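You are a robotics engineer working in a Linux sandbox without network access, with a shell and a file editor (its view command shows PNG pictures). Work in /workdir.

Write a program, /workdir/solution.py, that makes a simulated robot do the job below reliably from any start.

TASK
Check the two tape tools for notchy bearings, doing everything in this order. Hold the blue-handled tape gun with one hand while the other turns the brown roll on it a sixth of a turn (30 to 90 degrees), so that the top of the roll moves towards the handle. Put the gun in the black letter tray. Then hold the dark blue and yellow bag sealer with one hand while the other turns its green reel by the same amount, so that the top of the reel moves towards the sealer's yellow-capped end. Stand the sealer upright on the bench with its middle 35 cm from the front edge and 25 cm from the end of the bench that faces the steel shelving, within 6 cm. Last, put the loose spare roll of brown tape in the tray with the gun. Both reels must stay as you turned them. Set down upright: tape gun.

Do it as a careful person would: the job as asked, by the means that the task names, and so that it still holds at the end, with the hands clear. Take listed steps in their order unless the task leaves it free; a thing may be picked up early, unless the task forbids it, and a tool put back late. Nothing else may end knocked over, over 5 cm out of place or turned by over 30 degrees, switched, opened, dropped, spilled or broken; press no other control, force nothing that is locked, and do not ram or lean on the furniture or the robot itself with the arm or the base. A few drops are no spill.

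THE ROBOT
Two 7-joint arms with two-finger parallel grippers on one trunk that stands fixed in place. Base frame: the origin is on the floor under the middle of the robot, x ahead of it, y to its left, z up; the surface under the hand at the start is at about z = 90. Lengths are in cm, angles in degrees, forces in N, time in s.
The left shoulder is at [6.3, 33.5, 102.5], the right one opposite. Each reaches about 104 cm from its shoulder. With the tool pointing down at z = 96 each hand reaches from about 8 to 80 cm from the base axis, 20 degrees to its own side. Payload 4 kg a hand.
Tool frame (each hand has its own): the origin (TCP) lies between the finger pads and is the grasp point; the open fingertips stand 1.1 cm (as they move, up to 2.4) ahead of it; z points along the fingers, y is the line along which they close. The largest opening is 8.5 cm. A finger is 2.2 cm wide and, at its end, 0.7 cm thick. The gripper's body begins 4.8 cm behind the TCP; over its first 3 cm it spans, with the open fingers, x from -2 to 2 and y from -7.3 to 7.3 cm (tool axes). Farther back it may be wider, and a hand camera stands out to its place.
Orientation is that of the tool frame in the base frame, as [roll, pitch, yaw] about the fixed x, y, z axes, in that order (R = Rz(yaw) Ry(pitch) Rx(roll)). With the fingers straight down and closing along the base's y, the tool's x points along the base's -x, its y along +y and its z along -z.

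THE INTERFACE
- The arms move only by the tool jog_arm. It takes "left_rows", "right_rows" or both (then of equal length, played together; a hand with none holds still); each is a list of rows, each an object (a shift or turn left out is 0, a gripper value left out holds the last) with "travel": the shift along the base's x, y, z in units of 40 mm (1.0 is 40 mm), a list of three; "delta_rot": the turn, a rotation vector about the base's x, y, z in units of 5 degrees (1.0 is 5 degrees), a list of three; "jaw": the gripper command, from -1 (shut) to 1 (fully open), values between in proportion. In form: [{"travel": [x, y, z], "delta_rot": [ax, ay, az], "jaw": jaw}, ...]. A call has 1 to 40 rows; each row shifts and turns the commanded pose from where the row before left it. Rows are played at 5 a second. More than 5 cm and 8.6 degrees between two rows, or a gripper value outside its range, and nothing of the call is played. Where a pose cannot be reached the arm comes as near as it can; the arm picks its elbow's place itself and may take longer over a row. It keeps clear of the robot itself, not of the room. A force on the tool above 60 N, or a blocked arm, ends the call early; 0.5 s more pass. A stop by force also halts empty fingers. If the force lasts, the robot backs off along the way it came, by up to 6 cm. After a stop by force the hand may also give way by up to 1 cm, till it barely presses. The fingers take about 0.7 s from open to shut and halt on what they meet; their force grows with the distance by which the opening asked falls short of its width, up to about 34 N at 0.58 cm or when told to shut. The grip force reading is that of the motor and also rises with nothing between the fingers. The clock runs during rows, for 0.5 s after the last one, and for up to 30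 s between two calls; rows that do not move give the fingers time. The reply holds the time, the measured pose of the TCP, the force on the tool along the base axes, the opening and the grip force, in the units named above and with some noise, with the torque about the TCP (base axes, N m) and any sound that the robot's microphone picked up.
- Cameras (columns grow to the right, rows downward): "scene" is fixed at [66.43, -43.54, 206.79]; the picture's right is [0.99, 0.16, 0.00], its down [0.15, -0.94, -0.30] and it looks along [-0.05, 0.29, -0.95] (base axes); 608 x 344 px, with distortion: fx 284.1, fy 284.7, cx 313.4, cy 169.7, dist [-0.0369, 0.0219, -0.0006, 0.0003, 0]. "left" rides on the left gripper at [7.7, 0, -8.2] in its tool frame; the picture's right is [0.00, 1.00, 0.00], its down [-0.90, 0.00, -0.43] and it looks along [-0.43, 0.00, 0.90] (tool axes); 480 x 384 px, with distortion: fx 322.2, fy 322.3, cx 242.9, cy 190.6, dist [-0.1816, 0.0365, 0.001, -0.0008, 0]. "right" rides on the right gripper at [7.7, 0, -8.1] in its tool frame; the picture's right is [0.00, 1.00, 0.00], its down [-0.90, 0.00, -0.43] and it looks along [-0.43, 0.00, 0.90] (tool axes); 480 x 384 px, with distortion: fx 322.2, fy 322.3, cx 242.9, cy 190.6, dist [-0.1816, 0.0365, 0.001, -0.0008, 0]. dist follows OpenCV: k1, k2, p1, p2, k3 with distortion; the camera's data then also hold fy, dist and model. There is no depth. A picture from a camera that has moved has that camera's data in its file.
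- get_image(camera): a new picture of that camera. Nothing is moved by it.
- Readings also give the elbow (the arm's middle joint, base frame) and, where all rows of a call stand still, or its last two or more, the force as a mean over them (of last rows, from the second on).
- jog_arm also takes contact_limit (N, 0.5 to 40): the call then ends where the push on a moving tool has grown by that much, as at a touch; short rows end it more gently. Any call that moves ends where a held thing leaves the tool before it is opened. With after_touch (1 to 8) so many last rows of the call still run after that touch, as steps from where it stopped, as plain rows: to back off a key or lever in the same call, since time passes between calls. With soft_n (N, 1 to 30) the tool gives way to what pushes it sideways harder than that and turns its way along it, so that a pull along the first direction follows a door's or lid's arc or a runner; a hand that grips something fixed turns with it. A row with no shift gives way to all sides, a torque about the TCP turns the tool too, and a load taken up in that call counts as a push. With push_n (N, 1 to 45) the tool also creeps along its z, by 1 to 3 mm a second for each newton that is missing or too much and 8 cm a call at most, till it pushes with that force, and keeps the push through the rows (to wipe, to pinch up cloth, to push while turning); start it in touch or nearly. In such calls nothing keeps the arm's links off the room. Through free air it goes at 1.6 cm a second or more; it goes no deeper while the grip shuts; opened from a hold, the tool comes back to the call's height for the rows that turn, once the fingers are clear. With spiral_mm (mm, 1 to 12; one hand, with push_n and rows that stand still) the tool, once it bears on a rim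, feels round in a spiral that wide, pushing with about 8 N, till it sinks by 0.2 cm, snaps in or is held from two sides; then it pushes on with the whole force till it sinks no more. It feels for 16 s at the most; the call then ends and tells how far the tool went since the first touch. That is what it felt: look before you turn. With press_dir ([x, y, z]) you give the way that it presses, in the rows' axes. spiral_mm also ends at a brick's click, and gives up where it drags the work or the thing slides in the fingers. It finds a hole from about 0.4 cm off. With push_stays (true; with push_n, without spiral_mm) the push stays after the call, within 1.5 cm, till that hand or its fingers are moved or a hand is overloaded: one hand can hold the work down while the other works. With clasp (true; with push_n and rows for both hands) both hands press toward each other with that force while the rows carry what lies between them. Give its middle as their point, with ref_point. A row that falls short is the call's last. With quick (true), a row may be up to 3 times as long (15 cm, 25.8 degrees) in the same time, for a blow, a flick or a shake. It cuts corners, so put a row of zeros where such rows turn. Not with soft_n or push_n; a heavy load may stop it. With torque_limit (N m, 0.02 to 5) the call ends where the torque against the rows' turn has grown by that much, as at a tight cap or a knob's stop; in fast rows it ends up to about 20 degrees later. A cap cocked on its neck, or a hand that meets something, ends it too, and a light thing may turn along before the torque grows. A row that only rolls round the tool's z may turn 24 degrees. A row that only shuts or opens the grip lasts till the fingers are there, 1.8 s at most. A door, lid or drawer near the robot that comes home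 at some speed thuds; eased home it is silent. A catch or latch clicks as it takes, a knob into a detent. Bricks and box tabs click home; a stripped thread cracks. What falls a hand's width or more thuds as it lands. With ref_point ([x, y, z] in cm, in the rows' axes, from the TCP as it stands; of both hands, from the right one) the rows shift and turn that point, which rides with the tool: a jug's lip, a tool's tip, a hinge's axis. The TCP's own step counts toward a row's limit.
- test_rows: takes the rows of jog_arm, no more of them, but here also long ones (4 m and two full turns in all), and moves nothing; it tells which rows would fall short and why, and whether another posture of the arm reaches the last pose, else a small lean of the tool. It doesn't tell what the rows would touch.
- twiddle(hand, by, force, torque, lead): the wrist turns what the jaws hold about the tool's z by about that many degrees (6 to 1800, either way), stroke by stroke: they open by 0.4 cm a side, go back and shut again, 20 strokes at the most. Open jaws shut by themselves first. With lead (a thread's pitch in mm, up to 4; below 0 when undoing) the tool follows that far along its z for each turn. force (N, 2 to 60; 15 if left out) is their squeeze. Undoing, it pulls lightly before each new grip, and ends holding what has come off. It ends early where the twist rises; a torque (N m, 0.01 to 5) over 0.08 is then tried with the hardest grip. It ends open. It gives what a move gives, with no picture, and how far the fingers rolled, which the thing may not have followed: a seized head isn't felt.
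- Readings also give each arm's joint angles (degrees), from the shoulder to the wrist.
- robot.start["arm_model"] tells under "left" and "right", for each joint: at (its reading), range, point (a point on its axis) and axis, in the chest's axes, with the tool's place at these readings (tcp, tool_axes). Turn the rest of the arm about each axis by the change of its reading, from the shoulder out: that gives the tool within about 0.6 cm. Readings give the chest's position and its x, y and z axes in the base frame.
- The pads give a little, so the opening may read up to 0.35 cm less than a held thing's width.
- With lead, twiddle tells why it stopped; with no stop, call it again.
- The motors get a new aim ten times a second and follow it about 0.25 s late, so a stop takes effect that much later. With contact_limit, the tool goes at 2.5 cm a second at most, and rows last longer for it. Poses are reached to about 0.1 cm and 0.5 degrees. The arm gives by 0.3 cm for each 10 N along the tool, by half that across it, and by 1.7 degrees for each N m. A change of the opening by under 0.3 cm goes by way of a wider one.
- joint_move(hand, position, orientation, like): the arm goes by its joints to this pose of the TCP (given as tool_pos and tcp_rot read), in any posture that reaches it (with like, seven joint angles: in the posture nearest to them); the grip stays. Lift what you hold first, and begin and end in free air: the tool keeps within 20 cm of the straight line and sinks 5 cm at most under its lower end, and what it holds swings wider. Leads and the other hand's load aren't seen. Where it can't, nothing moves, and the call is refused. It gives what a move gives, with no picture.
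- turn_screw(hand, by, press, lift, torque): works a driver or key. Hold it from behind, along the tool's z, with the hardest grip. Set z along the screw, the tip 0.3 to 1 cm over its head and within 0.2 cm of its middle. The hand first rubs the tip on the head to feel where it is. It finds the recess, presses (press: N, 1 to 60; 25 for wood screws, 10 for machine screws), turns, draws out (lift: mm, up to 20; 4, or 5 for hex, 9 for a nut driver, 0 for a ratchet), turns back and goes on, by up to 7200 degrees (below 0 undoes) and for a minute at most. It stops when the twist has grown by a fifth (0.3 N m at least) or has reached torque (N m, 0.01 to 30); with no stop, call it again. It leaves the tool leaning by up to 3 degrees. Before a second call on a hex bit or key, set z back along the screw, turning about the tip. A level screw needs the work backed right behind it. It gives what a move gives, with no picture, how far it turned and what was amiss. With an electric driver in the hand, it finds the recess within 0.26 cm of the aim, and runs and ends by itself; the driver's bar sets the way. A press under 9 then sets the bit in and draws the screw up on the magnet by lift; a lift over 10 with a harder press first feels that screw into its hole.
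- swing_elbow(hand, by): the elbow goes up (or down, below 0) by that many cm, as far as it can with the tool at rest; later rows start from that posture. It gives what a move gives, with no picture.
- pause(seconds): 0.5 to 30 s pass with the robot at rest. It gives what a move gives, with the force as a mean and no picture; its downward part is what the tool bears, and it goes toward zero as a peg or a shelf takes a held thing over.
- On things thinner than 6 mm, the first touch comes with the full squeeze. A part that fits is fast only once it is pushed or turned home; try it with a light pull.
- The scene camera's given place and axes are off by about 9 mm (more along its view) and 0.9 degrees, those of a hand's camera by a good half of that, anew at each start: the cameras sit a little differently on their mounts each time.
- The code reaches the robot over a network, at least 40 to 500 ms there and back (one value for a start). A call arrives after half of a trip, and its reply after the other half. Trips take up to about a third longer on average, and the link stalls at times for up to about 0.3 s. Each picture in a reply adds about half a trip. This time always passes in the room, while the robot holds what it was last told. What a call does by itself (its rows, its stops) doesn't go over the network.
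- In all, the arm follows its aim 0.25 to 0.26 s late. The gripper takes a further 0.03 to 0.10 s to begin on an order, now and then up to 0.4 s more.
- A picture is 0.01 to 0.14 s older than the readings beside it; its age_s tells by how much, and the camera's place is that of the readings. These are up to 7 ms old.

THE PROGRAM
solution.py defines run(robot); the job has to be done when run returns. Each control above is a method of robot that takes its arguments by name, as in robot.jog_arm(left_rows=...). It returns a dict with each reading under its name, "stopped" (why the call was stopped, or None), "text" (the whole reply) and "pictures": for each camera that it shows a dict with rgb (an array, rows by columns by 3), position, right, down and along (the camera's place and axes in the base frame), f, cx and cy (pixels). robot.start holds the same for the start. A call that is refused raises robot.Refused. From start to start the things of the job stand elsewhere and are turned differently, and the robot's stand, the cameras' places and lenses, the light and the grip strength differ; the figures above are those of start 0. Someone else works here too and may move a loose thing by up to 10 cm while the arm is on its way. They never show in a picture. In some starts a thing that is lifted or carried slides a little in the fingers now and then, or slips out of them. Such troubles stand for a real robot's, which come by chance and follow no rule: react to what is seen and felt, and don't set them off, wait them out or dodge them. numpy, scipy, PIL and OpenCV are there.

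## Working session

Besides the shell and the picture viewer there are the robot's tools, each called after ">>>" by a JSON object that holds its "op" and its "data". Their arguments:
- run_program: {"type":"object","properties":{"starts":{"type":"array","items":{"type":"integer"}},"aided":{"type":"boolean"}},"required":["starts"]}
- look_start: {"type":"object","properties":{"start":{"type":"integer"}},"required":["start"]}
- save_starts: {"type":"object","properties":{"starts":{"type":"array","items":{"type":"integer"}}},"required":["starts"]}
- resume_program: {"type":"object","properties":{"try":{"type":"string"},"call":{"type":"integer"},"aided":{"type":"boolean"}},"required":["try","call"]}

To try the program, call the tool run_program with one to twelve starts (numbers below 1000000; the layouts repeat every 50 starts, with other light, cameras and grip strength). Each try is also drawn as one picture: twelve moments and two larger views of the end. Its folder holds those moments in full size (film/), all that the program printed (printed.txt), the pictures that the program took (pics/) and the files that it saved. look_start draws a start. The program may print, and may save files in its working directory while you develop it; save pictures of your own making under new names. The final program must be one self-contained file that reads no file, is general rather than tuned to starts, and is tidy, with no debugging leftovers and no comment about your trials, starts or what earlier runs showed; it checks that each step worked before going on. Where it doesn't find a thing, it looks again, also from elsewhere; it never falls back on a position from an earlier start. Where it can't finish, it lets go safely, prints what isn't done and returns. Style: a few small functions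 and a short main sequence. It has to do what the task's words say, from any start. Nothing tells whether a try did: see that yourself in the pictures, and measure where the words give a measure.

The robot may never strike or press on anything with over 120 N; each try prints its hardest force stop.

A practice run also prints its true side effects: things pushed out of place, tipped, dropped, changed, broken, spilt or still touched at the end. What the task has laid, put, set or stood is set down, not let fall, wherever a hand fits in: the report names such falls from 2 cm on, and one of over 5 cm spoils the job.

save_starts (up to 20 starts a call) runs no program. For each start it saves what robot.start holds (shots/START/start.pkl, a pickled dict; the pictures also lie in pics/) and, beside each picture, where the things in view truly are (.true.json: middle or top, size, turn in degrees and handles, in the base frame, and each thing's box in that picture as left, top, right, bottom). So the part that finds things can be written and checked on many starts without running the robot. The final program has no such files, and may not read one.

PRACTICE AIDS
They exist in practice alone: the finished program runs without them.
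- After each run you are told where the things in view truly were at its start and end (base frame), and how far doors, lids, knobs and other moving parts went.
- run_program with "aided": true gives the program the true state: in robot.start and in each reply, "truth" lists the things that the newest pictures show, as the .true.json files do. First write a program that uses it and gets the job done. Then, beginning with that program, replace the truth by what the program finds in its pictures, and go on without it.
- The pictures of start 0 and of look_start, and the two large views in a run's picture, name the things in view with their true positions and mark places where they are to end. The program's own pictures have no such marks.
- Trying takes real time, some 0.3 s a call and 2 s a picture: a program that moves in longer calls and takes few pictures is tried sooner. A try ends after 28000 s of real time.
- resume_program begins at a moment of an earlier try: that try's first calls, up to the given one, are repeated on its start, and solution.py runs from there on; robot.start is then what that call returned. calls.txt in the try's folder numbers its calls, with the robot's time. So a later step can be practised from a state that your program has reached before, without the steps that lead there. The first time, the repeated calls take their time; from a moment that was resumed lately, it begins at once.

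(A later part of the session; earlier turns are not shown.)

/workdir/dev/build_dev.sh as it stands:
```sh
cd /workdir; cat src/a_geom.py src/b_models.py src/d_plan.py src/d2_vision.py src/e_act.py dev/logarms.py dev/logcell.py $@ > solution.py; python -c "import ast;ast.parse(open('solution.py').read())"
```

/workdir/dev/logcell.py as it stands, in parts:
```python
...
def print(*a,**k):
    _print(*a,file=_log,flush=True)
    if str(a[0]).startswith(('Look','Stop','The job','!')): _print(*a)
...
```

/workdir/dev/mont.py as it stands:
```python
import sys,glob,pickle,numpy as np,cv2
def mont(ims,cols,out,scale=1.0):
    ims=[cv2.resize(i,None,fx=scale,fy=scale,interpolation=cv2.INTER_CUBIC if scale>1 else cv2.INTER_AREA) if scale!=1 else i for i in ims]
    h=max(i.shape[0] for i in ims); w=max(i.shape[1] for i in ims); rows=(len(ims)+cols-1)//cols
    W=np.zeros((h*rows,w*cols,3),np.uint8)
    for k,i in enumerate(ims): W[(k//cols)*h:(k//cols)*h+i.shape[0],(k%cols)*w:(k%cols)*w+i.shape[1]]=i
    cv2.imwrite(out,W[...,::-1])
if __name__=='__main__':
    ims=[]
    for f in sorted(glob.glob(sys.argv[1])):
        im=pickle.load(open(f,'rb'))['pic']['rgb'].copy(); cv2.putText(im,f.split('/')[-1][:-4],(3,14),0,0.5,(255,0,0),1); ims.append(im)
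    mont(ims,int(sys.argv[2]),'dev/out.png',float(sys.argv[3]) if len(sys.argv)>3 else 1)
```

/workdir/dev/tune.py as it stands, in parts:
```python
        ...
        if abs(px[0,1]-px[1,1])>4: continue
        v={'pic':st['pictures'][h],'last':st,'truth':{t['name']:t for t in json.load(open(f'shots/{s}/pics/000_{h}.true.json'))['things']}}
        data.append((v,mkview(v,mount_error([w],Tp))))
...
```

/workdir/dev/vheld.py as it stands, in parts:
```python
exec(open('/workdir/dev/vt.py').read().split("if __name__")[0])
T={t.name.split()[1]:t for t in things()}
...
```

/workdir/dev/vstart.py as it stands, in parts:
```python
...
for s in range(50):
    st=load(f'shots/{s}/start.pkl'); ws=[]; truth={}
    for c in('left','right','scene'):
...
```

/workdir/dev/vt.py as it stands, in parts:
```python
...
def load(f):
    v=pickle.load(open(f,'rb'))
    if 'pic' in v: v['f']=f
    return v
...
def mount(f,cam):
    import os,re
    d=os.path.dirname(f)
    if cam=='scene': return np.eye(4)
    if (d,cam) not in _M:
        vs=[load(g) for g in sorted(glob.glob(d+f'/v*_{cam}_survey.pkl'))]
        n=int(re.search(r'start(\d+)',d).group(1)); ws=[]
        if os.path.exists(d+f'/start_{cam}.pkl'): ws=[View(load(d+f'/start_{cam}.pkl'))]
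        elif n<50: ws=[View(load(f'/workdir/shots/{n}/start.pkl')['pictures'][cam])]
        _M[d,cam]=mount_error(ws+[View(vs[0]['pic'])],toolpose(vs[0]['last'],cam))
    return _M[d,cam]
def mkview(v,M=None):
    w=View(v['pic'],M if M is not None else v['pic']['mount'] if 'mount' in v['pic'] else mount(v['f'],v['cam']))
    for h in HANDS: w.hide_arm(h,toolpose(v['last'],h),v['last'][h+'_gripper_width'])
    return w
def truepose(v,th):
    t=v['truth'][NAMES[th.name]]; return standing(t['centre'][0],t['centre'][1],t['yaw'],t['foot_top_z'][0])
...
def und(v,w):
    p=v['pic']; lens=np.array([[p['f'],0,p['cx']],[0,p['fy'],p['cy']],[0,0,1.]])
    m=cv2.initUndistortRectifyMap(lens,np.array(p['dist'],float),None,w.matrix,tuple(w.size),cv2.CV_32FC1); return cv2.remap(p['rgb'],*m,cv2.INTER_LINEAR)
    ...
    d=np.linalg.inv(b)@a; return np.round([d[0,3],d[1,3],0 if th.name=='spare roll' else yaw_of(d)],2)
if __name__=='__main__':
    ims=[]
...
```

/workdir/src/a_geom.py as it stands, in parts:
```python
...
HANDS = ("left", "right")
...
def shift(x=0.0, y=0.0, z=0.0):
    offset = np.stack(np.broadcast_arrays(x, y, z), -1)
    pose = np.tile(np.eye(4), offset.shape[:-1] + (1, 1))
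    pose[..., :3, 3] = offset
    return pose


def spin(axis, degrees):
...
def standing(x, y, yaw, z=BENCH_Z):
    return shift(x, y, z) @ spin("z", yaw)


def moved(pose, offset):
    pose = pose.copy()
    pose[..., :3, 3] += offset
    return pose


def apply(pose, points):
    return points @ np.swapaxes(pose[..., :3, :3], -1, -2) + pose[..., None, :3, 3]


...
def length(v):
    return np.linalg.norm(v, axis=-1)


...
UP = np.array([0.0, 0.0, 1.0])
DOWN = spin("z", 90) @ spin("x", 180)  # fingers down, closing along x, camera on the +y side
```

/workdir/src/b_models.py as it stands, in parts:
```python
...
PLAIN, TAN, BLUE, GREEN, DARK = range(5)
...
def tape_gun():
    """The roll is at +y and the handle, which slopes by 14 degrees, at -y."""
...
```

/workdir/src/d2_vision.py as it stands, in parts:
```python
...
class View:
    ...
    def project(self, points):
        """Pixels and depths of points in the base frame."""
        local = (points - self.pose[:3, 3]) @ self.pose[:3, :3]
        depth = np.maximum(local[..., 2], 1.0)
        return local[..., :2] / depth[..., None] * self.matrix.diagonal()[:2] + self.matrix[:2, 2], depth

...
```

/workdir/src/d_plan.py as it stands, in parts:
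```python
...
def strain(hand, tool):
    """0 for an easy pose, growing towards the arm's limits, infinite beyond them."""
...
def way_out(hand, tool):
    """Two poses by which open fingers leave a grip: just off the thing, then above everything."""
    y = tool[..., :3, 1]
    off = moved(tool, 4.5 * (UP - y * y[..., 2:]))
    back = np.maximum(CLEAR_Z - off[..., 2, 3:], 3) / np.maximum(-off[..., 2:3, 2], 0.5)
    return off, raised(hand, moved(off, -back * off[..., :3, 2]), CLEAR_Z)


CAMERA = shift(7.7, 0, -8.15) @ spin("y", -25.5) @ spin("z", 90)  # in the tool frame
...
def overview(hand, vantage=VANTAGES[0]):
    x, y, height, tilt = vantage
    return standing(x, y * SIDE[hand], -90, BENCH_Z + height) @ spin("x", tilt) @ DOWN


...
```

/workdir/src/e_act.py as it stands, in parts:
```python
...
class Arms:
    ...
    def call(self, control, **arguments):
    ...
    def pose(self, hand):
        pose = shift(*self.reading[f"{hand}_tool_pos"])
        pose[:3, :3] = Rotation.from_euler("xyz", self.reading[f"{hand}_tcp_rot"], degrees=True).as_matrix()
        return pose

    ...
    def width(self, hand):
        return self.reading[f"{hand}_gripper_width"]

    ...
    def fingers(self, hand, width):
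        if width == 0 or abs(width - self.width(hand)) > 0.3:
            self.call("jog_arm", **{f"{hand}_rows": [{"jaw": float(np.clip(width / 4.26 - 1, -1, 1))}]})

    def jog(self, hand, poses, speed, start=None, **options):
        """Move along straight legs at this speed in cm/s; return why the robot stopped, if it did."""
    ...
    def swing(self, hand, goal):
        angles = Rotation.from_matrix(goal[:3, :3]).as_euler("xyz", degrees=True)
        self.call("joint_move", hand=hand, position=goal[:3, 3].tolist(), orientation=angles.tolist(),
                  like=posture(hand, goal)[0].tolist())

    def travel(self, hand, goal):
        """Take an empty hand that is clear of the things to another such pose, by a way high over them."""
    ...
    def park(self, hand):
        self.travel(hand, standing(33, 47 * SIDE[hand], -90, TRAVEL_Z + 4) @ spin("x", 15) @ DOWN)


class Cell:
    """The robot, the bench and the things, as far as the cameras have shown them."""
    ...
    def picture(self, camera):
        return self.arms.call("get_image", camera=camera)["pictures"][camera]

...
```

>>> {"op": "run_program", "data": {"starts": [52,54], "aided": true}}

```text
start 52: the program ran to its end; ended at 466 s after 243 calls; force stops 0; side effects: none; picture: runs/012_start52/film.png
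truly, at the start (base frame, cm): tape gun middle [60.2, -18.4, 97.5], turned 38.0 degrees; tape gun reel middle [54.8, -12.1, 100.2], turned to 0.0 degrees (shut 0.0, open 360.0); card tray top [92.0, 2.0, 90.4], turned -90.0 degrees; bag neck sealer middle [76.3, 26.2, 97.7], turned -114.0 degrees; sealer tape reel middle [84.6, 22.5, 99.5], turned to -0.0 degrees (shut 0.0, open 360.0); packing bench end top [88.5, -33.5, 90.0], turned -90.0 degrees; parcel tape roll middle [61.7, 3.8, 92.4], turned 44.0 degrees; returns card tray middle [92.0, 2.0, 93.2], turned -90.0 degrees
truly, at the end (base frame, cm): tape gun middle [60.0, -16.9, 97.5], turned 43.0 degrees; tape gun reel middle [54.1, -11.1, 100.2], turned to 0.0 degrees (shut 0.0, open 360.0); card tray top [92.0, 2.0, 90.4], turned -90.0 degrees; bag neck sealer middle [76.3, 26.2, 97.7], turned -114.0 degrees; sealer tape reel middle [84.6, 22.5, 99.5], turned to -0.0 degrees (shut 0.0, open 360.0); packing bench end top [88.5, -33.5, 90.0], turned -90.0 degrees; parcel tape roll middle [61.7, 3.8, 92.4], turned 44.0 degrees; returns card tray middle [92.0, 2.0, 93.2], turned -90.0 degrees; tape gun roller middle [56.0, -12.6, 91.7], turned to -52.6 degrees (shut 0.0, open 360.0)
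truly, parts that move: tape gun reel turns from 0 (shut) to 360 (open) degrees: 0 at the start, 0 to 0 on the way, 0 at the end; sealer tape reel turns from 0 (shut) to 360 (open) degrees: -0 at the start, -0 to -0 on the way, -0 at the end; sealer tape arm turns from 0 (shut) to 20 (open) degrees: -0 at the start, -0 to -0 on the way, -0 at the end; tape gun roller turns from 0 (shut) to 360 (open) degrees: -0 at the start, -52.6 to -0 on the way, -52.6 at the end
Looking again, since the fingers closed on 6.3 cm, not on the tape gun.
Looking again, since the fingers closed on 6.3 cm, not on the tape gun.
Looking again, since the fingers closed on 6.3 cm, not on the tape gun.
Looking again, since the fingers closed on 6.2 cm, not on the tape gun.
Looking again, since the fingers closed on 6.2 cm, not on the tape gun.
Looking again, since the fingers closed on 6.2 cm, not on the tape gun.
Looking again, since the fingers closed on 6.2 cm, not on the tape gun.
Looking again, since the fingers closed on 6.3 cm, not on the tape gun.
Looking again, since the fingers closed on 6.2 cm, not on the tape gun.
Looking again, since the fingers closed on 6.2 cm, not on the tape gun.
Looking again, since the fingers closed on 6.2 cm, not on the tape gun.
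Looking again, since the fingers closed on 6.2 cm, not on the tape gun.
Stopping, since the tape gun could not be handled. Not done: turn the tape gun's roll; put the tape gun in the tray; turn the bag sealer's reel; stand the bag sealer in its place; put the spare roll in the tray.

start 54: the program ran to its end; ended at 576 s after 327 calls; force stops 0; side effects: none; picture: runs/012_start54/film.png
truly, at the start (base frame, cm): tape gun middle [65.8, -17.2, 97.5], turned -7.0 degrees; tape gun reel middle [66.4, -9.0, 100.2], turned to 0.0 degrees (shut 0.0, open 360.0); card tray top [88.5, 2.3, 90.4], turned 174.0 degrees; bag neck sealer middle [59.0, 30.7, 97.7], turned 134.0 degrees; sealer tape reel middle [52.4, 24.4, 99.5], turned to -0.0 degrees (shut 0.0, open 360.0); packing bench end top [83.5, -33.5, 90.0], turned -90.0 degrees; parcel tape roll middle [61.3, 7.4, 92.4], turned 86.0 degrees; returns card tray middle [88.5, 2.3, 93.2], turned 174.0 degrees
truly, at the end (base frame, cm): tape gun middle [87.7, -1.4, 97.9], turned -45.0 degrees; tape gun reel middle [93.3, 4.7, 100.6], turned to 60.1 degrees (shut 0.0, open 360.0); card tray top [88.5, 2.3, 90.4], turned 174.0 degrees; bag neck sealer middle [58.8, -29.8, 97.7], turned 137.0 degrees; sealer tape reel middle [52.7, -36.5, 99.5], turned to 63.3 degrees (shut 0.0, open 360.0); packing bench end top [83.5, -33.5, 90.0], turned -90.0 degrees; parcel tape roll middle [85.0, 10.7, 92.8], turned 68.0 degrees; returns card tray middle [88.5, 2.3, 93.2], turned 174.0 degrees
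truly, parts that move: tape gun reel turns from 0 (shut) to 360 (open) degrees: 0 at the start, -0.5 to 60.1 on the way, 60.1 at the end; sealer tape reel turns from 0 (shut) to 360 (open) degrees: -0 at the start, -0 to 66.7 on the way, 63.3 at the end; sealer tape arm turns from 0 (shut) to 20 (open) degrees: -0 at the start, -0 to -0 on the way, -0 at the end; tape gun roller turns from 0 (shut) to 360 (open) degrees: -0 at the start, -0 to 7.5 on the way, 7.5 at the end; spray bottle trigger turns from 0 (shut) to 20 (open) degrees: -0 at the start, -0 to -0 on the way, -0 at the end
Looking again, since the spare roll has slid down in the fingers.
The job is done.
```

```bash
cd /workdir && export OMP_NUM_THREADS=1; grep -v ' get ' runs/012_start52/log.txt | sed -n 1,50p | cut -c1-170; ls runs/012_start52 | head -20; python dev/vt.py 4 0.62 'runs/012_start52/v009*' 'runs/012_start52/v01[01]*'
```

```text
#1 9.0 joi l [66.0, 25.0, 128.0] F [0.0, -0.8, -0.3] w 8.51 
#3 11.7 joi l [55.0, 33.0, 132.0] F [-0.1, 0.0, 0.1] w 8.51 
#5 14.7 joi l [47.0, 23.0, 132.0] F [0.3, -0.9, 0.1] w 8.51 
#7 22.6 joi r [66.0, -25.0, 128.1] F [-0.6, -1.1, 0.4] w 8.51 
#9 25.4 joi r [55.0, -33.0, 132.1] F [1.1, -0.9, 0.1] w 8.51 
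#11 28.4 joi r [47.0, -23.0, 132.0] F [0.2, -0.1, 0.2] w 8.51 
ERR survey letter tray [-0.2, 0.1, 0.0, -0.1]
ERR survey bag sealer [-0.2, -0.2, 0.0, -0.4]
ERR survey tape gun [-0.0, 0.1, 0.0, 0.1]
ERR survey spare roll [0.1, 0.1, 0.0, 0.0]
ERR corner [-0.83205075  0.31403176]
#16 36.0 joi l [33.0, 47.0, 121.9] F [-0.4, 0.5, 1.1] w 8.51 
LOOK tape gun Turn right 2.0 5.65 
#17 38.6 joi r [58.5, -22.3, 118.0] F [0.2, 0.5, -0.1] w 8.51 
#18 39.6 jog r [58.5, -22.3, 117.1] F [0.9, 0.4, 0.4] w 8.51 
ERR look-gun tape gun [0.0, -0.1, 0.0, 0.2]
#20 41.9 jog r [59.6, -18.2, 108.9] F [-0.1, -0.8, 0.9] w 8.51 
ERR confirm-gun tape gun [0.0, 0.0, 0.0, 0.4]
#22 46.3 jog r [58.9, -17.3, 101.5] F [-0.4, 0.2, -0.2] w 8.51 
ERR confirm-gun tape gun [0.0, 0.4, 0.0, 0.3]
#24 49.7 jog r [58.4, -16.8, 97.0] F [-0.6, -0.6, -0.8] w 8.51 
#25 51.7 jog r [58.4, -16.8, 97.3] F [0.8, 0.4, 3.8] w 6.35 
#26 52.9 jog r [58.4, -16.8, 97.0] F [-0.2, 0.7, -0.2] w 8.52 
#27 54.4 jog r [58.4, -16.8, 101.5] F [-0.7, 0.7, 0.1] w 8.52 
#28 55.8 jog r [59.2, -17.8, 109.1] F [0.1, -0.5, -1.3] w 8.52 
Looking again, since the fingers closed on 6.3 cm, not on the tape gun.
#29 60.0 joi l [47.0, 23.0, 132.0] F [-0.5, -0.2, -0.4] w 8.51 
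#30 61.9 jog r [45.5, -20.7, 118.0] F [0.9, -0.3, 0.0] w 8.52 
#31 64.8 joi r [47.0, -23.0, 132.0] F [-0.1, 0.5, 0.3] w 8.52 
ERR survey letter tray [-0.2, 0.2, 0.0, -0.4]
ERR survey bag sealer [-0.1, -0.2, 0.0, -0.4]
ERR survey tape gun [-0.0, 0.1, 0.0, -0.2]
ERR survey spare roll [0.1, 0.1, 0.0, 0.0]
ERR corner [-0.83205075  0.31403176]
#35 71.9 joi l [33.0, 47.0, 122.0] F [0.1, -0.6, 0.0] w 8.51 
LOOK tape gun Turn right 2.0 5.65 
#36 74.6 joi r [58.4, -22.2, 118.0] F [0.8, -0.6, 0.2] w 8.52 
#37 75.6 jog r [58.4, -22.2, 116.9] F [0.0, -0.5, -0.5] w 8.52 
ERR look-gun tape gun [0.0, -0.1, 0.0, 0.3]
#39 77.8 jog r [59.4, -18.1, 109.0] F [-0.7, 0.9, 0.0] w 8.52 
ERR confirm-gun tape gun [0.1, 0.1, 0.0, 0.3]
#41 83.1 jog r [58.8, -17.2, 101.8] F [-0.2, 0.3, -0.2] w 8.52 
ERR confirm-gun tape gun [0.1, 0.4, 0.0, 0.5]
#43 86.5 jog r [58.4, -16.6, 97.0] F [0.4, -0.3, -0.4] w 8.52 
#44 88.4 jog r [58.4, -16.7, 97.3] F [-1.6, -1.1, 3.7] w 6.29  >>tape gun [60.1, -18.1, 97.5] y39.0 t0
#45 90.8 jog r [58.4, -16.7, 97.2] F [-0.2, 0.0, -0.1] w 8.48 
#46 92.2 jog r [58.4, -16.7, 101.5] F [0.2, -0.1, -0.4] w 8.48 
#47 93.7 jog r [59.2, -17.7, 109.0] F [0.6, 0.1, -0.5] w 8.48 
Looking again, since the fingers closed on 6.3 cm, not on the tape gun.
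#48 97.8 joi l [47.0, 23.0, 132.0] F [-0.6, -0.5, -0.4] w 8.51 
calls.txt
film
film.png
log.txt
pics
printed.txt
solution.py
v000_left_calib.pkl
v001_left_calib.pkl
v002_left_calib.pkl
v003_right_calib.pkl
v004_right_calib.pkl
v005_right_calib.pkl
v006_left_survey.pkl
v007_right_survey.pkl
v008_scene_survey.pkl
v009_right_look-gun.pkl
v010_right_confirm-gun.pkl
v011_right_confirm-gun.pkl
v012_left_survey.pkl
```

View /workdir/dev/out.png

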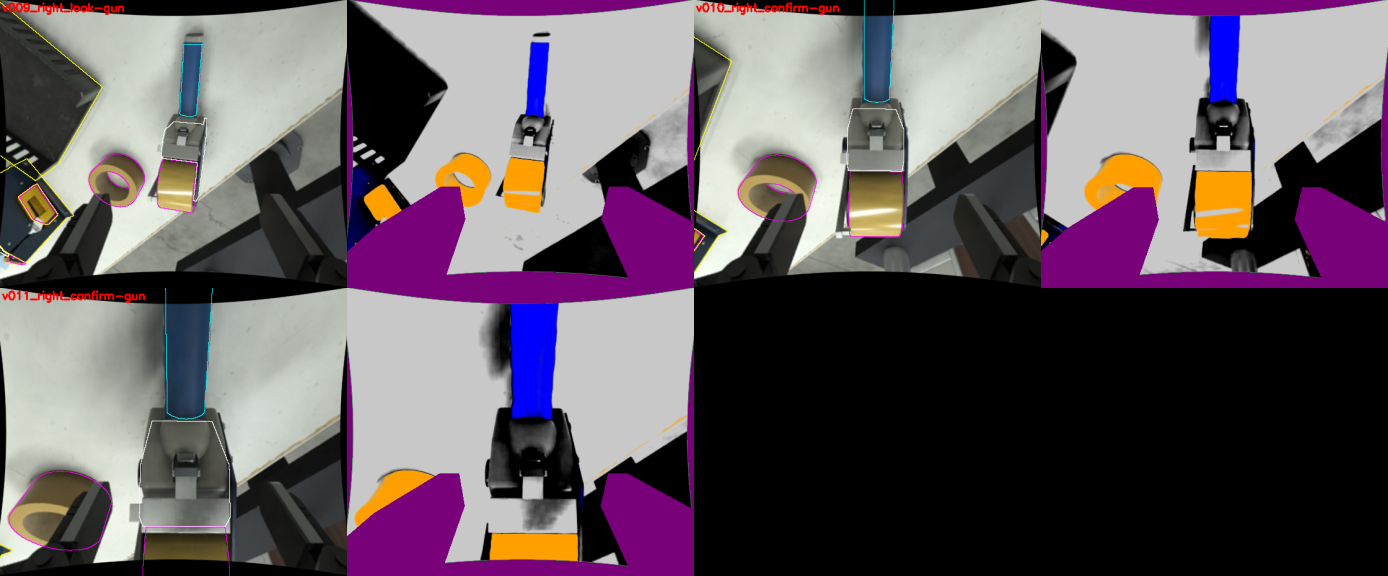

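```bash
cd /workdir && export OMP_NUM_THREADS=1; cat > /tmp/side.py <<'E'
exec(open('/workdir/dev/vt.py').read().split("if __name__")[0])
th=tape_gun(); C=[]
for f in sorted(glob.glob('runs/01[12]*/v*.pkl')):
    v=load(f)
    if v['cam']=='scene' or 'tape gun' not in v['truth'] or v['truth']['tape gun']['tilt']>1 or 'calib' in f: continue
    P=truepose(v,th); eye=(np.array(v['pic']['position'])-P[:3,3])@P[:3,:3]-[0,2,7]
    C.append((eye[0]/length(eye)**2,f))
C.sort(); ims=[]
for side,lst in((2.4,C[::-1]),(-3.2,C)):
    n=0
    for s,f in lst:
        v=load(f); w=mkview(v); P=truepose(v,th); Y,Z=np.meshgrid(np.arange(-4,13,1/26),np.arange(16,-1,-1/26))
        px=w.project(apply(P,np.stack([0*Y+side,Y,Z],-1)))[0]; c=px[240,160]
        if not(60<c[0]<500 and 60<c[1]<400) or w.evidence[DARK][int(c[1]),int(c[0])]==0: continue
        im=cv2.remap(und(v,w),np.float32(px),None,cv2.INTER_CUBIC)
        for y in range(-4,13,2): cv2.line(im,((y+4)*26,0),((y+4)*26,8),(255,0,0),1); cv2.putText(im,str(y),((y+4)*26,22),0,0.45,(255,0,0),1)
        for z in range(0,16,2): cv2.line(im,(0,(16-z)*26),(8,(16-z)*26),(255,0,0),1); cv2.putText(im,str(z),(10,(16-z)*26+4),0,0.45,(255,0,0),1)
        for y in range(0,7,1):
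            for z in range(3,11,1): cv2.circle(im,((y+4)*26,(16-z)*26),1,(0,255,0),-1)
        ims.append(im); n+=1; print(f,round(s,3))
        if n==3: break
mont(ims,3,'/workdir/dev/out.png',1.0)
E
python /tmp/side.py
```

```text
runs/011_start1/v042_right_held-roll.pkl 0.01
runs/011_start1/v044_right_look-roll.pkl 0.007
runs/011_start13/v057_left_look-roll.pkl 0.001
runs/011_start13/v011_right_confirm-gun.pkl -0.023
runs/012_start54/v072_left_held-roll.pkl -0.022
runs/012_start54/v071_left_held-roll.pkl -0.019
```

View /workdir/dev/out.png

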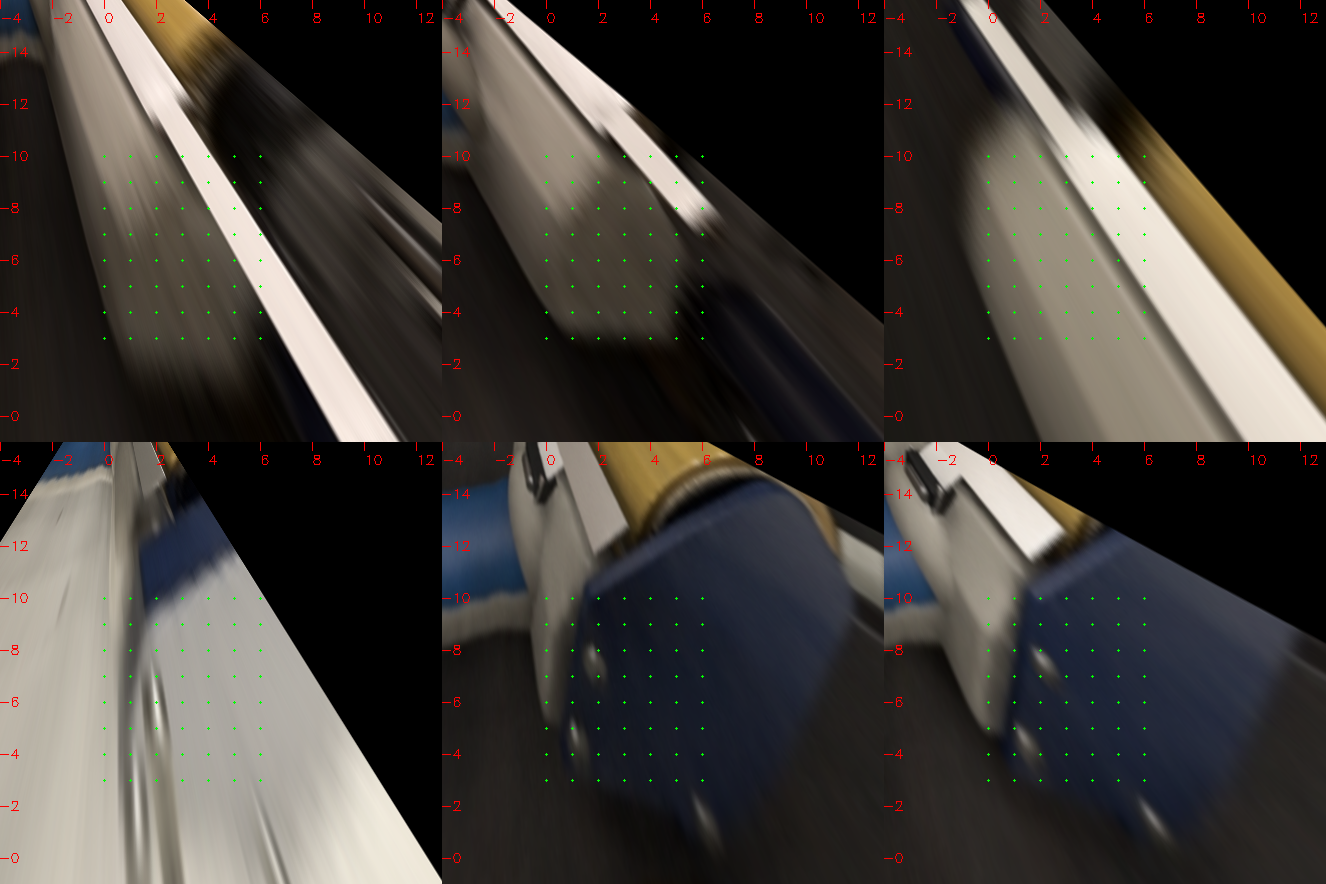

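```bash
cd /workdir && export OMP_NUM_THREADS=1; cat > /tmp/side.py <<'E'
exec(open('/workdir/dev/vt.py').read().split("if __name__")[0])
import json
th=tape_gun(); C=[]
vs=[load(f) for f in sorted(glob.glob('runs/0*/v*.pkl'))]
for s in range(50):
    st=load(f'shots/{s}/start.pkl')
    for h in HANDS: vs.append({'pic':{**st['pictures'][h],'mount':np.eye(4)},'cam':h,'f':f'shots/{s}/{h}','last':st,'truth':{t['name']:t for t in json.load(open(f'shots/{s}/pics/000_{h}.true.json'))['things']}})
for v in vs:
    if v['cam']=='scene' or 'tape gun' not in v['truth'] or v['truth']['tape gun']['tilt']>1: continue
    P=truepose(v,th); eye=(np.array(v['pic']['position'])-P[:3,3])@P[:3,:3]-[0,2,7]
    C.append((eye[0]/length(eye)**2,len(C),v))
C.sort(); ims=[]; seen=set()
for s,_,v in C[::-1]:
        if v['f'][:14] in seen: continue
        w=mkview(v,v['pic'].get('mount',np.eye(4))); P=truepose(v,th); Y,Z=np.meshgrid(np.arange(-4,13,1/26),np.arange(16,-1,-1/26))
        px=w.project(apply(P,np.stack([0*Y+2.5,Y,Z],-1)))[0]; c=px[240,160]
        if not(60<c[0]<500 and 60<c[1]<400) or w.evidence[DARK][int(c[1]),int(c[0])]==0: continue
        im=cv2.remap(und(v,w),np.float32(px),None,cv2.INTER_CUBIC); seen.add(v['f'][:14])
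        for y in range(-4,13,2): cv2.putText(im,str(y),((y+4)*26,22),0,0.45,(255,0,0),1)
        for z in range(0,16,2): cv2.putText(im,str(z),(10,(16-z)*26+4),0,0.45,(255,0,0),1)
        for y in range(0,7,2):
            for z in range(2,11,2): cv2.circle(im,((y+4)*26,(16-z)*26),1,(0,255,0),-1)
        ims.append(im); print(v['f'],round(s,3))
        if len(ims)==6: break
mont(ims,3,'/workdir/dev/out.png',0.9)
E
python /tmp/side.py
```

```text
  File "/tmp/side.py", line 9, in <module>
    if v['cam']=='scene' or 'tape gun' not in v['truth'] or v['truth']['tape gun']['tilt']>1: continue
       ~^^^^^^^
KeyError: 'cam'
```

View /workdir/dev/out.png

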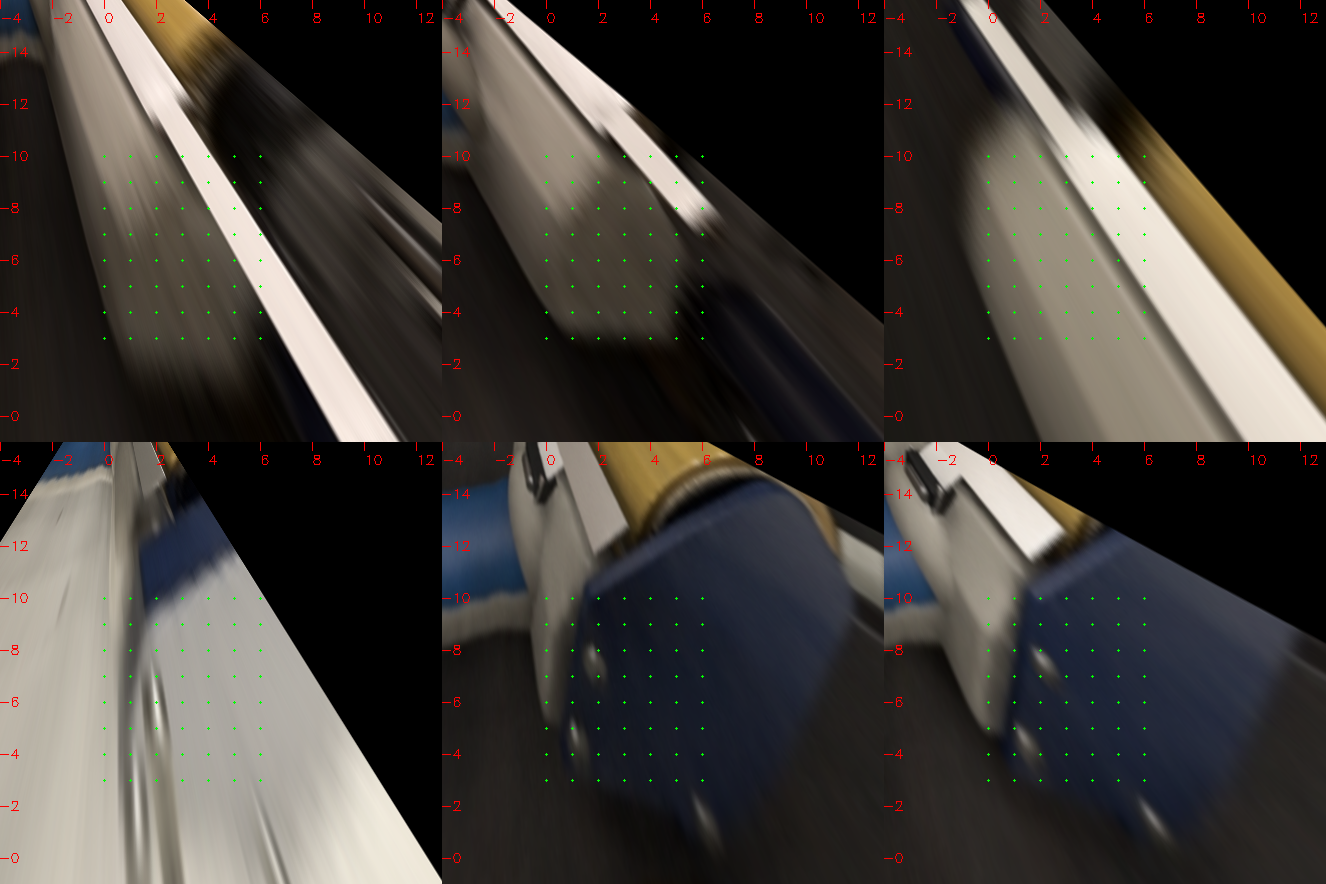

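```bash
cd /workdir && export OMP_NUM_THREADS=1; sed -i "s#runs/0\*/v\*.pkl#runs/01[12]*/v*.pkl#" /tmp/side.py && python /tmp/side.py
```

```text
runs/011_start1/v042_right_held-roll.pkl 0.01
runs/012_start54/v003_right_calib.pkl 0.001
shots/44/right -0.006
shots/39/right -0.009
shots/12/right -0.01
shots/43/right -0.011
```

View /workdir/dev/out.png

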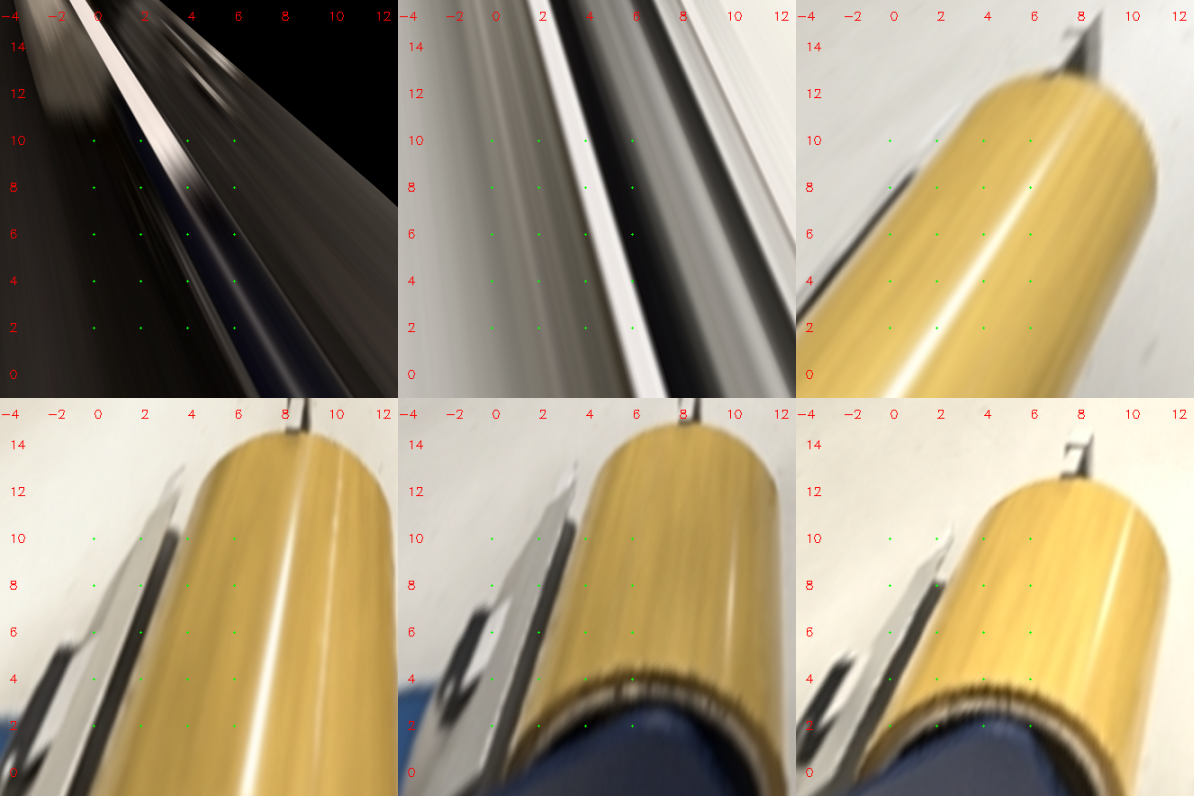

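```bash
cd /workdir && cat > dev/e5.py <<'E'

def run(robot):
    cell=Cell(robot); a=cell.arms; g=cell.gun; h='right'
    def true():
        a.call('get_image',camera='scene'); t=a.truth['tape gun']; g.pose=standing(t['centre'][0],t['centre'][1],t['yaw'])
    a.park('left'); a.travel(h,overview(h)); true()
    cell.tag='side'
    for yy in (2,6):
        best=None
        tools=[g.pose@shift(0,yy,7)@spin('y',el)@spin('z',r)@shift(z=24)@spin('x',180)@np.linalg.inv(CAMERA) for el in (50,60) for r in range(0,360,30)]
        tools=[t for t in tools if t[2,3]>103]
        t=min(tools,key=lambda t:strain(h,t)); a.travel(h,t); cell.picture(h)
        a.jog(h,[moved(a.pose(h),8*UP)],10)
    for tilt in (10,22,35,50):
        out=[]
        for k,y in enumerate((1.0,1.5,1.9,2.3,2.7)):
            tool=g.pose@shift(-0.4,y,7.2-tilt/80)@spin('x',tilt)@spin('z',180*(tilt<30))@DOWN
            if k==0:
                off,above=way_out(h,tool); a.travel(h,above); a.jog(h,[off],5,contact_limit=5)
            a.jog(h,[tool],3,contact_limit=6); r=a.call('jog_arm',right_rows=[{'jaw':-1}]); out.append((y,a.width(h),r['right_force'][2])); a.fingers(h,8.5); true()
        off,above=way_out(h,a.pose(h)); a.jog(h,[off,above],8)
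        print('!',tilt,out)
E
sh dev/build_dev.sh dev/e5.py
```

```text
(no output)
```

>>> {"op": "run_program", "data": {"starts": [52], "aided": true}}

```text
start 52: the program crashed; ended at 16 s after 6 calls; force stops 0; side effects: none; picture: runs/013_start52/film.png
truly, at the start (base frame, cm): tape gun middle [60.2, -18.4, 97.5], turned 38.0 degrees; tape gun reel middle [54.8, -12.1, 100.2], turned to 0.0 degrees (shut 0.0, open 360.0); card tray top [92.0, 2.0, 90.4], turned -90.0 degrees; bag neck sealer middle [76.3, 26.2, 97.7], turned -114.0 degrees; sealer tape reel middle [84.6, 22.5, 99.5], turned to -0.0 degrees (shut 0.0, open 360.0); packing bench end top [88.5, -33.5, 90.0], turned -90.0 degrees; parcel tape roll middle [61.7, 3.8, 92.4], turned 44.0 degrees; returns card tray middle [92.0, 2.0, 93.2], turned -90.0 degrees
truly, at the end (base frame, cm): tape gun middle [60.2, -18.4, 97.5], turned 38.0 degrees; tape gun reel middle [54.8, -12.1, 100.2], turned to 0.0 degrees (shut 0.0, open 360.0); card tray top [92.0, 2.0, 90.4], turned -90.0 degrees; bag neck sealer middle [76.3, 26.2, 97.7], turned -114.0 degrees; sealer tape reel middle [84.6, 22.5, 99.5], turned to -0.0 degrees (shut 0.0, open 360.0); packing bench end top [88.5, -33.5, 90.0], turned -90.0 degrees; parcel tape roll middle [61.7, 3.8, 92.4], turned 44.0 degrees; returns card tray middle [92.0, 2.0, 93.2], turned -90.0 degrees; tape gun roller middle [56.6, -13.8, 91.7], turned to -0.0 degrees (shut 0.0, open 360.0)
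truly, parts that move: tape gun reel turns from 0 (shut) to 360 (open) degrees: 0 at the start, 0 to 0 on the way, 0 at the end; sealer tape reel turns from 0 (shut) to 360 (open) degrees: -0 at the start, -0 to -0 on the way, -0 at the end; tape gun roller turns from 0 (shut) to 360 (open) degrees: -0 at the start, -0 to -0 on the way, -0 at the end
Traceback (most recent call last):
  File "solution.py", line 1248, in run
    t=min(tools,key=lambda t:strain(h,t)); a.travel(h,t); cell.picture(h)
                                           ~~~~~~~~^^^^^
  File "solution.py", line 880, in travel
    self.swing(hand, over)
    ~~~~~~~~~~^^^^^^^^^^^^
  File "solution.py", line 866, in swing
    self.call("joint_move", hand=hand, position=goal[:3, 3].tolist(), orientation=angles.tolist(),
    ~~~~~~~~~^^^^^^^^^^^^^^^^^^^^^^^^^^^^^^^^^^^^^^^^^^^^^^^^^^^^^^^^^^^^^^^^^^^^^^^^^^^^^^^^^^^^^
  File "solution.py", line 1192, in call
    try: rep=super().call(control,**a)
             ~~~~~~~~~~~~^^^^^^^^^^^^^
  File "solution.py", line 818, in call
    raise Trouble(f"{control} was refused: {refusal}") from None
<run_path>.Trouble: joint_move was refused: it found no way there; nothing moved
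```

```bash
cd /workdir && python - <<'E'
s=open('dev/e5.py').read()
a=s.index("    for yy in"); b=s.index("    for tilt in")
s=s[:a]+'''    opts=[(float(strain(h,t))+(60-el)/5+abs(az)/30,i,t) for i,(el,az,r) in enumerate(product((20,30,40,50,60),(-45,-30,0,30,45),range(0,360,30))) for t in [g.pose@shift(0,3,7)@spin('z',az)@spin('y',el)@spin('z',r)@shift(z=24)@spin('x',180)@np.linalg.inv(CAMERA)] if t[2,3]>107]
    try: a.travel(h,min(opts)[2]); cell.picture(h)
    except Trouble as e: print('!',e)
'''+s[b:]
open('dev/e5.py','w').write(s)
E
sh dev/build_dev.sh dev/e5.py
```

```text
(no output)
```

>>> {"op": "run_program", "data": {"starts": [52], "aided": true}}

```text
start 52: the program crashed; ended at 106 s after 60 calls; force stops 0; side effects: none; picture: runs/014_start52/film.png
truly, at the start (base frame, cm): tape gun middle [60.2, -18.4, 97.5], turned 38.0 degrees; tape gun reel middle [54.8, -12.1, 100.2], turned to 0.0 degrees (shut 0.0, open 360.0); card tray top [92.0, 2.0, 90.4], turned -90.0 degrees; bag neck sealer middle [76.3, 26.2, 97.7], turned -114.0 degrees; sealer tape reel middle [84.6, 22.5, 99.5], turned to -0.0 degrees (shut 0.0, open 360.0); packing bench end top [88.5, -33.5, 90.0], turned -90.0 degrees; parcel tape roll middle [61.7, 3.8, 92.4], turned 44.0 degrees; returns card tray middle [92.0, 2.0, 93.2], turned -90.0 degrees
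truly, at the end (base frame, cm): tape gun middle [60.2, -17.9, 97.5], turned 40.0 degrees; tape gun reel middle [54.6, -11.7, 100.2], turned to -0.0 degrees (shut 0.0, open 360.0); card tray top [92.0, 2.0, 90.4], turned -90.0 degrees; bag neck sealer middle [76.3, 26.2, 97.7], turned -114.0 degrees; sealer tape reel middle [84.6, 22.5, 99.5], turned to -0.0 degrees (shut 0.0, open 360.0); packing bench end top [88.5, -33.5, 90.0], turned -90.0 degrees; parcel tape roll middle [61.7, 3.8, 92.4], turned 44.0 degrees; returns card tray middle [92.0, 2.0, 93.2], turned -90.0 degrees; tape gun roller middle [56.4, -13.3, 91.7], turned to -22.6 degrees (shut 0.0, open 360.0)
truly, parts that move: tape gun reel turns from 0 (shut) to 360 (open) degrees: 0 at the start, 0 to 0 on the way, -0 at the end; sealer tape reel turns from 0 (shut) to 360 (open) degrees: -0 at the start, -0 to -0 on the way, -0 at the end; tape gun roller turns from 0 (shut) to 360 (open) degrees: -0 at the start, -22.6 to -0 on the way, -22.6 at the end; sealer tape arm turns from 0 (shut) to 20 (open) degrees: -0 at the start, -0 to -0 on the way, -0 at the end
! 10 [(1.0, 5.68, 2.6), (1.5, 5.84, 2.7), (1.9, 6.15, 2.8), (2.3, 6.32, 4.2), (2.7, 6.79, 2.9)]
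! 22 [(1.0, 5.64, 0.6), (1.5, 5.69, 2.6), (1.9, 5.74, 1.7), (2.3, 5.95, 2.4), (2.7, 6.28, 0.0)]
Traceback (most recent call last):
  File "solution.py", line 1252, in run
    off,above=way_out(h,tool); a.travel(h,above); a.jog(h,[off],5,contact_limit=5)
                               ~~~~~~~~^^^^^^^^^
  File "solution.py", line 880, in travel
    self.swing(hand, over)
    ~~~~~~~~~~^^^^^^^^^^^^
  File "solution.py", line 866, in swing
    self.call("joint_move", hand=hand, position=goal[:3, 3].tolist(), orientation=angles.tolist(),
    ~~~~~~~~~^^^^^^^^^^^^^^^^^^^^^^^^^^^^^^^^^^^^^^^^^^^^^^^^^^^^^^^^^^^^^^^^^^^^^^^^^^^^^^^^^^^^^
  File "solution.py", line 1192, in call
    try: rep=super().call(control,**a)
             ~~~~~~~~~~~~^^^^^^^^^^^^^
  File "solution.py", line 818, in call
    raise Trouble(f"{control} was refused: {refusal}") from None
<run_path>.Trouble: joint_move was refused: it found no way there; nothing moved
```

```bash
cd /workdir && export OMP_NUM_THREADS=1; cat > /tmp/side2.py <<'E'
exec(open('/workdir/dev/vt.py').read().split("if __name__")[0])
th=tape_gun(); v=load(glob.glob('runs/014*/v*side.pkl')[0]); w=mkview(v); P=truepose(v,th)
Y,Z=np.meshgrid(np.arange(-4,13,1/26),np.arange(16,-1,-1/26))
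px=w.project(apply(P,np.stack([0*Y+2.5,Y,Z],-1)))[0]
im=cv2.remap(und(v,w),np.float32(px),None,cv2.INTER_CUBIC)
for y in range(-4,13,2): cv2.putText(im,str(y),((y+4)*26,22),0,0.45,(255,0,0),1)
for z in range(0,16,2): cv2.putText(im,str(z),(10,(16-z)*26+4),0,0.45,(255,0,0),1)
for y in range(0,7,2):
    for z in range(2,11,2): cv2.circle(im,((y+4)*26,(16-z)*26),1,(0,255,0),-1)
mont([im,cv2.resize(v['pic']['rgb'],None,fx=1.15,fy=1.15)],2,'/workdir/dev/out.png',1.0)
E
python /tmp/side2.py; for r in runs/011_start*/printed.txt runs/012_start54/log.txt; do echo $r; grep -E "^LOOK tape|w [56]\.[0-9]" $r | awk '/^LOOK/{print; n=0; next} n<1{print; n++}' | cut -c1-110; done
```

```text
runs/011_start0/printed.txt
LOOK tape gun Turn right 1.0 5.65 
#17 43.1 jog r [57.9, -8.6, 97.1] F [-2.9, 0.0, 3.5] w 5.69  right joints allow a turn about the tool's z of=[
LOOK tape gun Turn right 1.0 5.65 
LOOK tape gun Carry right 7.5 5.65 [84.   0.8 90.4]
#90 155.5 jog r [58.0, -8.5, 96.5] F [0.4, 0.3, 0.7] w 5.63  right joints allow a turn about the tool's z of=[
LOOK tape gun Carry right 7.5 5.65 [84.   0.8 90.4]
#119 198.4 jog l [50.3, 30.4, 109.2] F [-1.2, -0.3, -0.2] w 6.02  left joints allow a turn about the tool's z 
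runs/011_start1/printed.txt
LOOK tape gun Turn right 0.5 5.65 
#16 45.4 jog r [53.4, -14.1, 96.8] F [-1.0, 1.0, 0.0] w 5.63  right joints allow a turn about the tool's z of=
LOOK tape gun Turn right 0.5 5.65 
LOOK tape gun Carry right 8.8 5.65 [76.4  7.  90.4]
#81 137.1 jog r [53.5, -14.2, 96.7] F [-1.4, 0.6, 3.5] w 5.62  right joints allow a turn about the tool's z of
LOOK tape gun Carry right 8.8 5.65 [76.4  7.  90.4]
#109 179.1 jog l [51.3, 23.5, 109.3] F [0.0, -0.8, 0.5] w 6.03  left joints allow a turn about the tool's z of
runs/011_start13/printed.txt
LOOK tape gun Turn right 2.3 5.65 
#15 33.9 jog r [68.7, -21.2, 97.2] F [0.4, 1.0, 0.2] w 6.05  right joints allow a turn about the tool's z of=[
LOOK tape gun Turn right 2.3 5.65 
LOOK tape gun Carry right 13.8 2.95 [ 65. -20.  90.]
#80 124.5 jog r [69.0, -31.7, 109.1] F [0.1, -0.1, 0.1] w 6.03  right joints allow a turn about the tool's z o
LOOK tape gun Carry right 13.8 2.95 [ 65. -20.  90.]
LOOK tape gun Carry left 8.2 5.65 [83.6 26.4 90.4]
#117 178.9 jog l [66.6, -20.5, 96.7] F [-0.8, -0.1, 0.4] w 5.64  left joints allow a turn about the tool's z o
LOOK tape gun Carry left 8.2 5.65 [83.6 26.4 90.4]
#150 216.8 jog l [52.1, 21.8, 109.4] F [-0.1, -0.3, 0.3] w 6.02  left joints allow a turn about the tool's z o
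runs/012_start54/log.txt
LOOK tape gun Turn right 1.2 5.65 
#25 52.6 jog r [65.5, -15.4, 96.6] F [0.2, 0.7, 0.0] w 5.66 
LOOK tape gun Carry right 10.8 5.65 [87.5 -1.3 90.4]
#100 170.2 jog r [65.6, -15.6, 96.6] F [-1.8, -0.2, -0.5] w 5.67 
```

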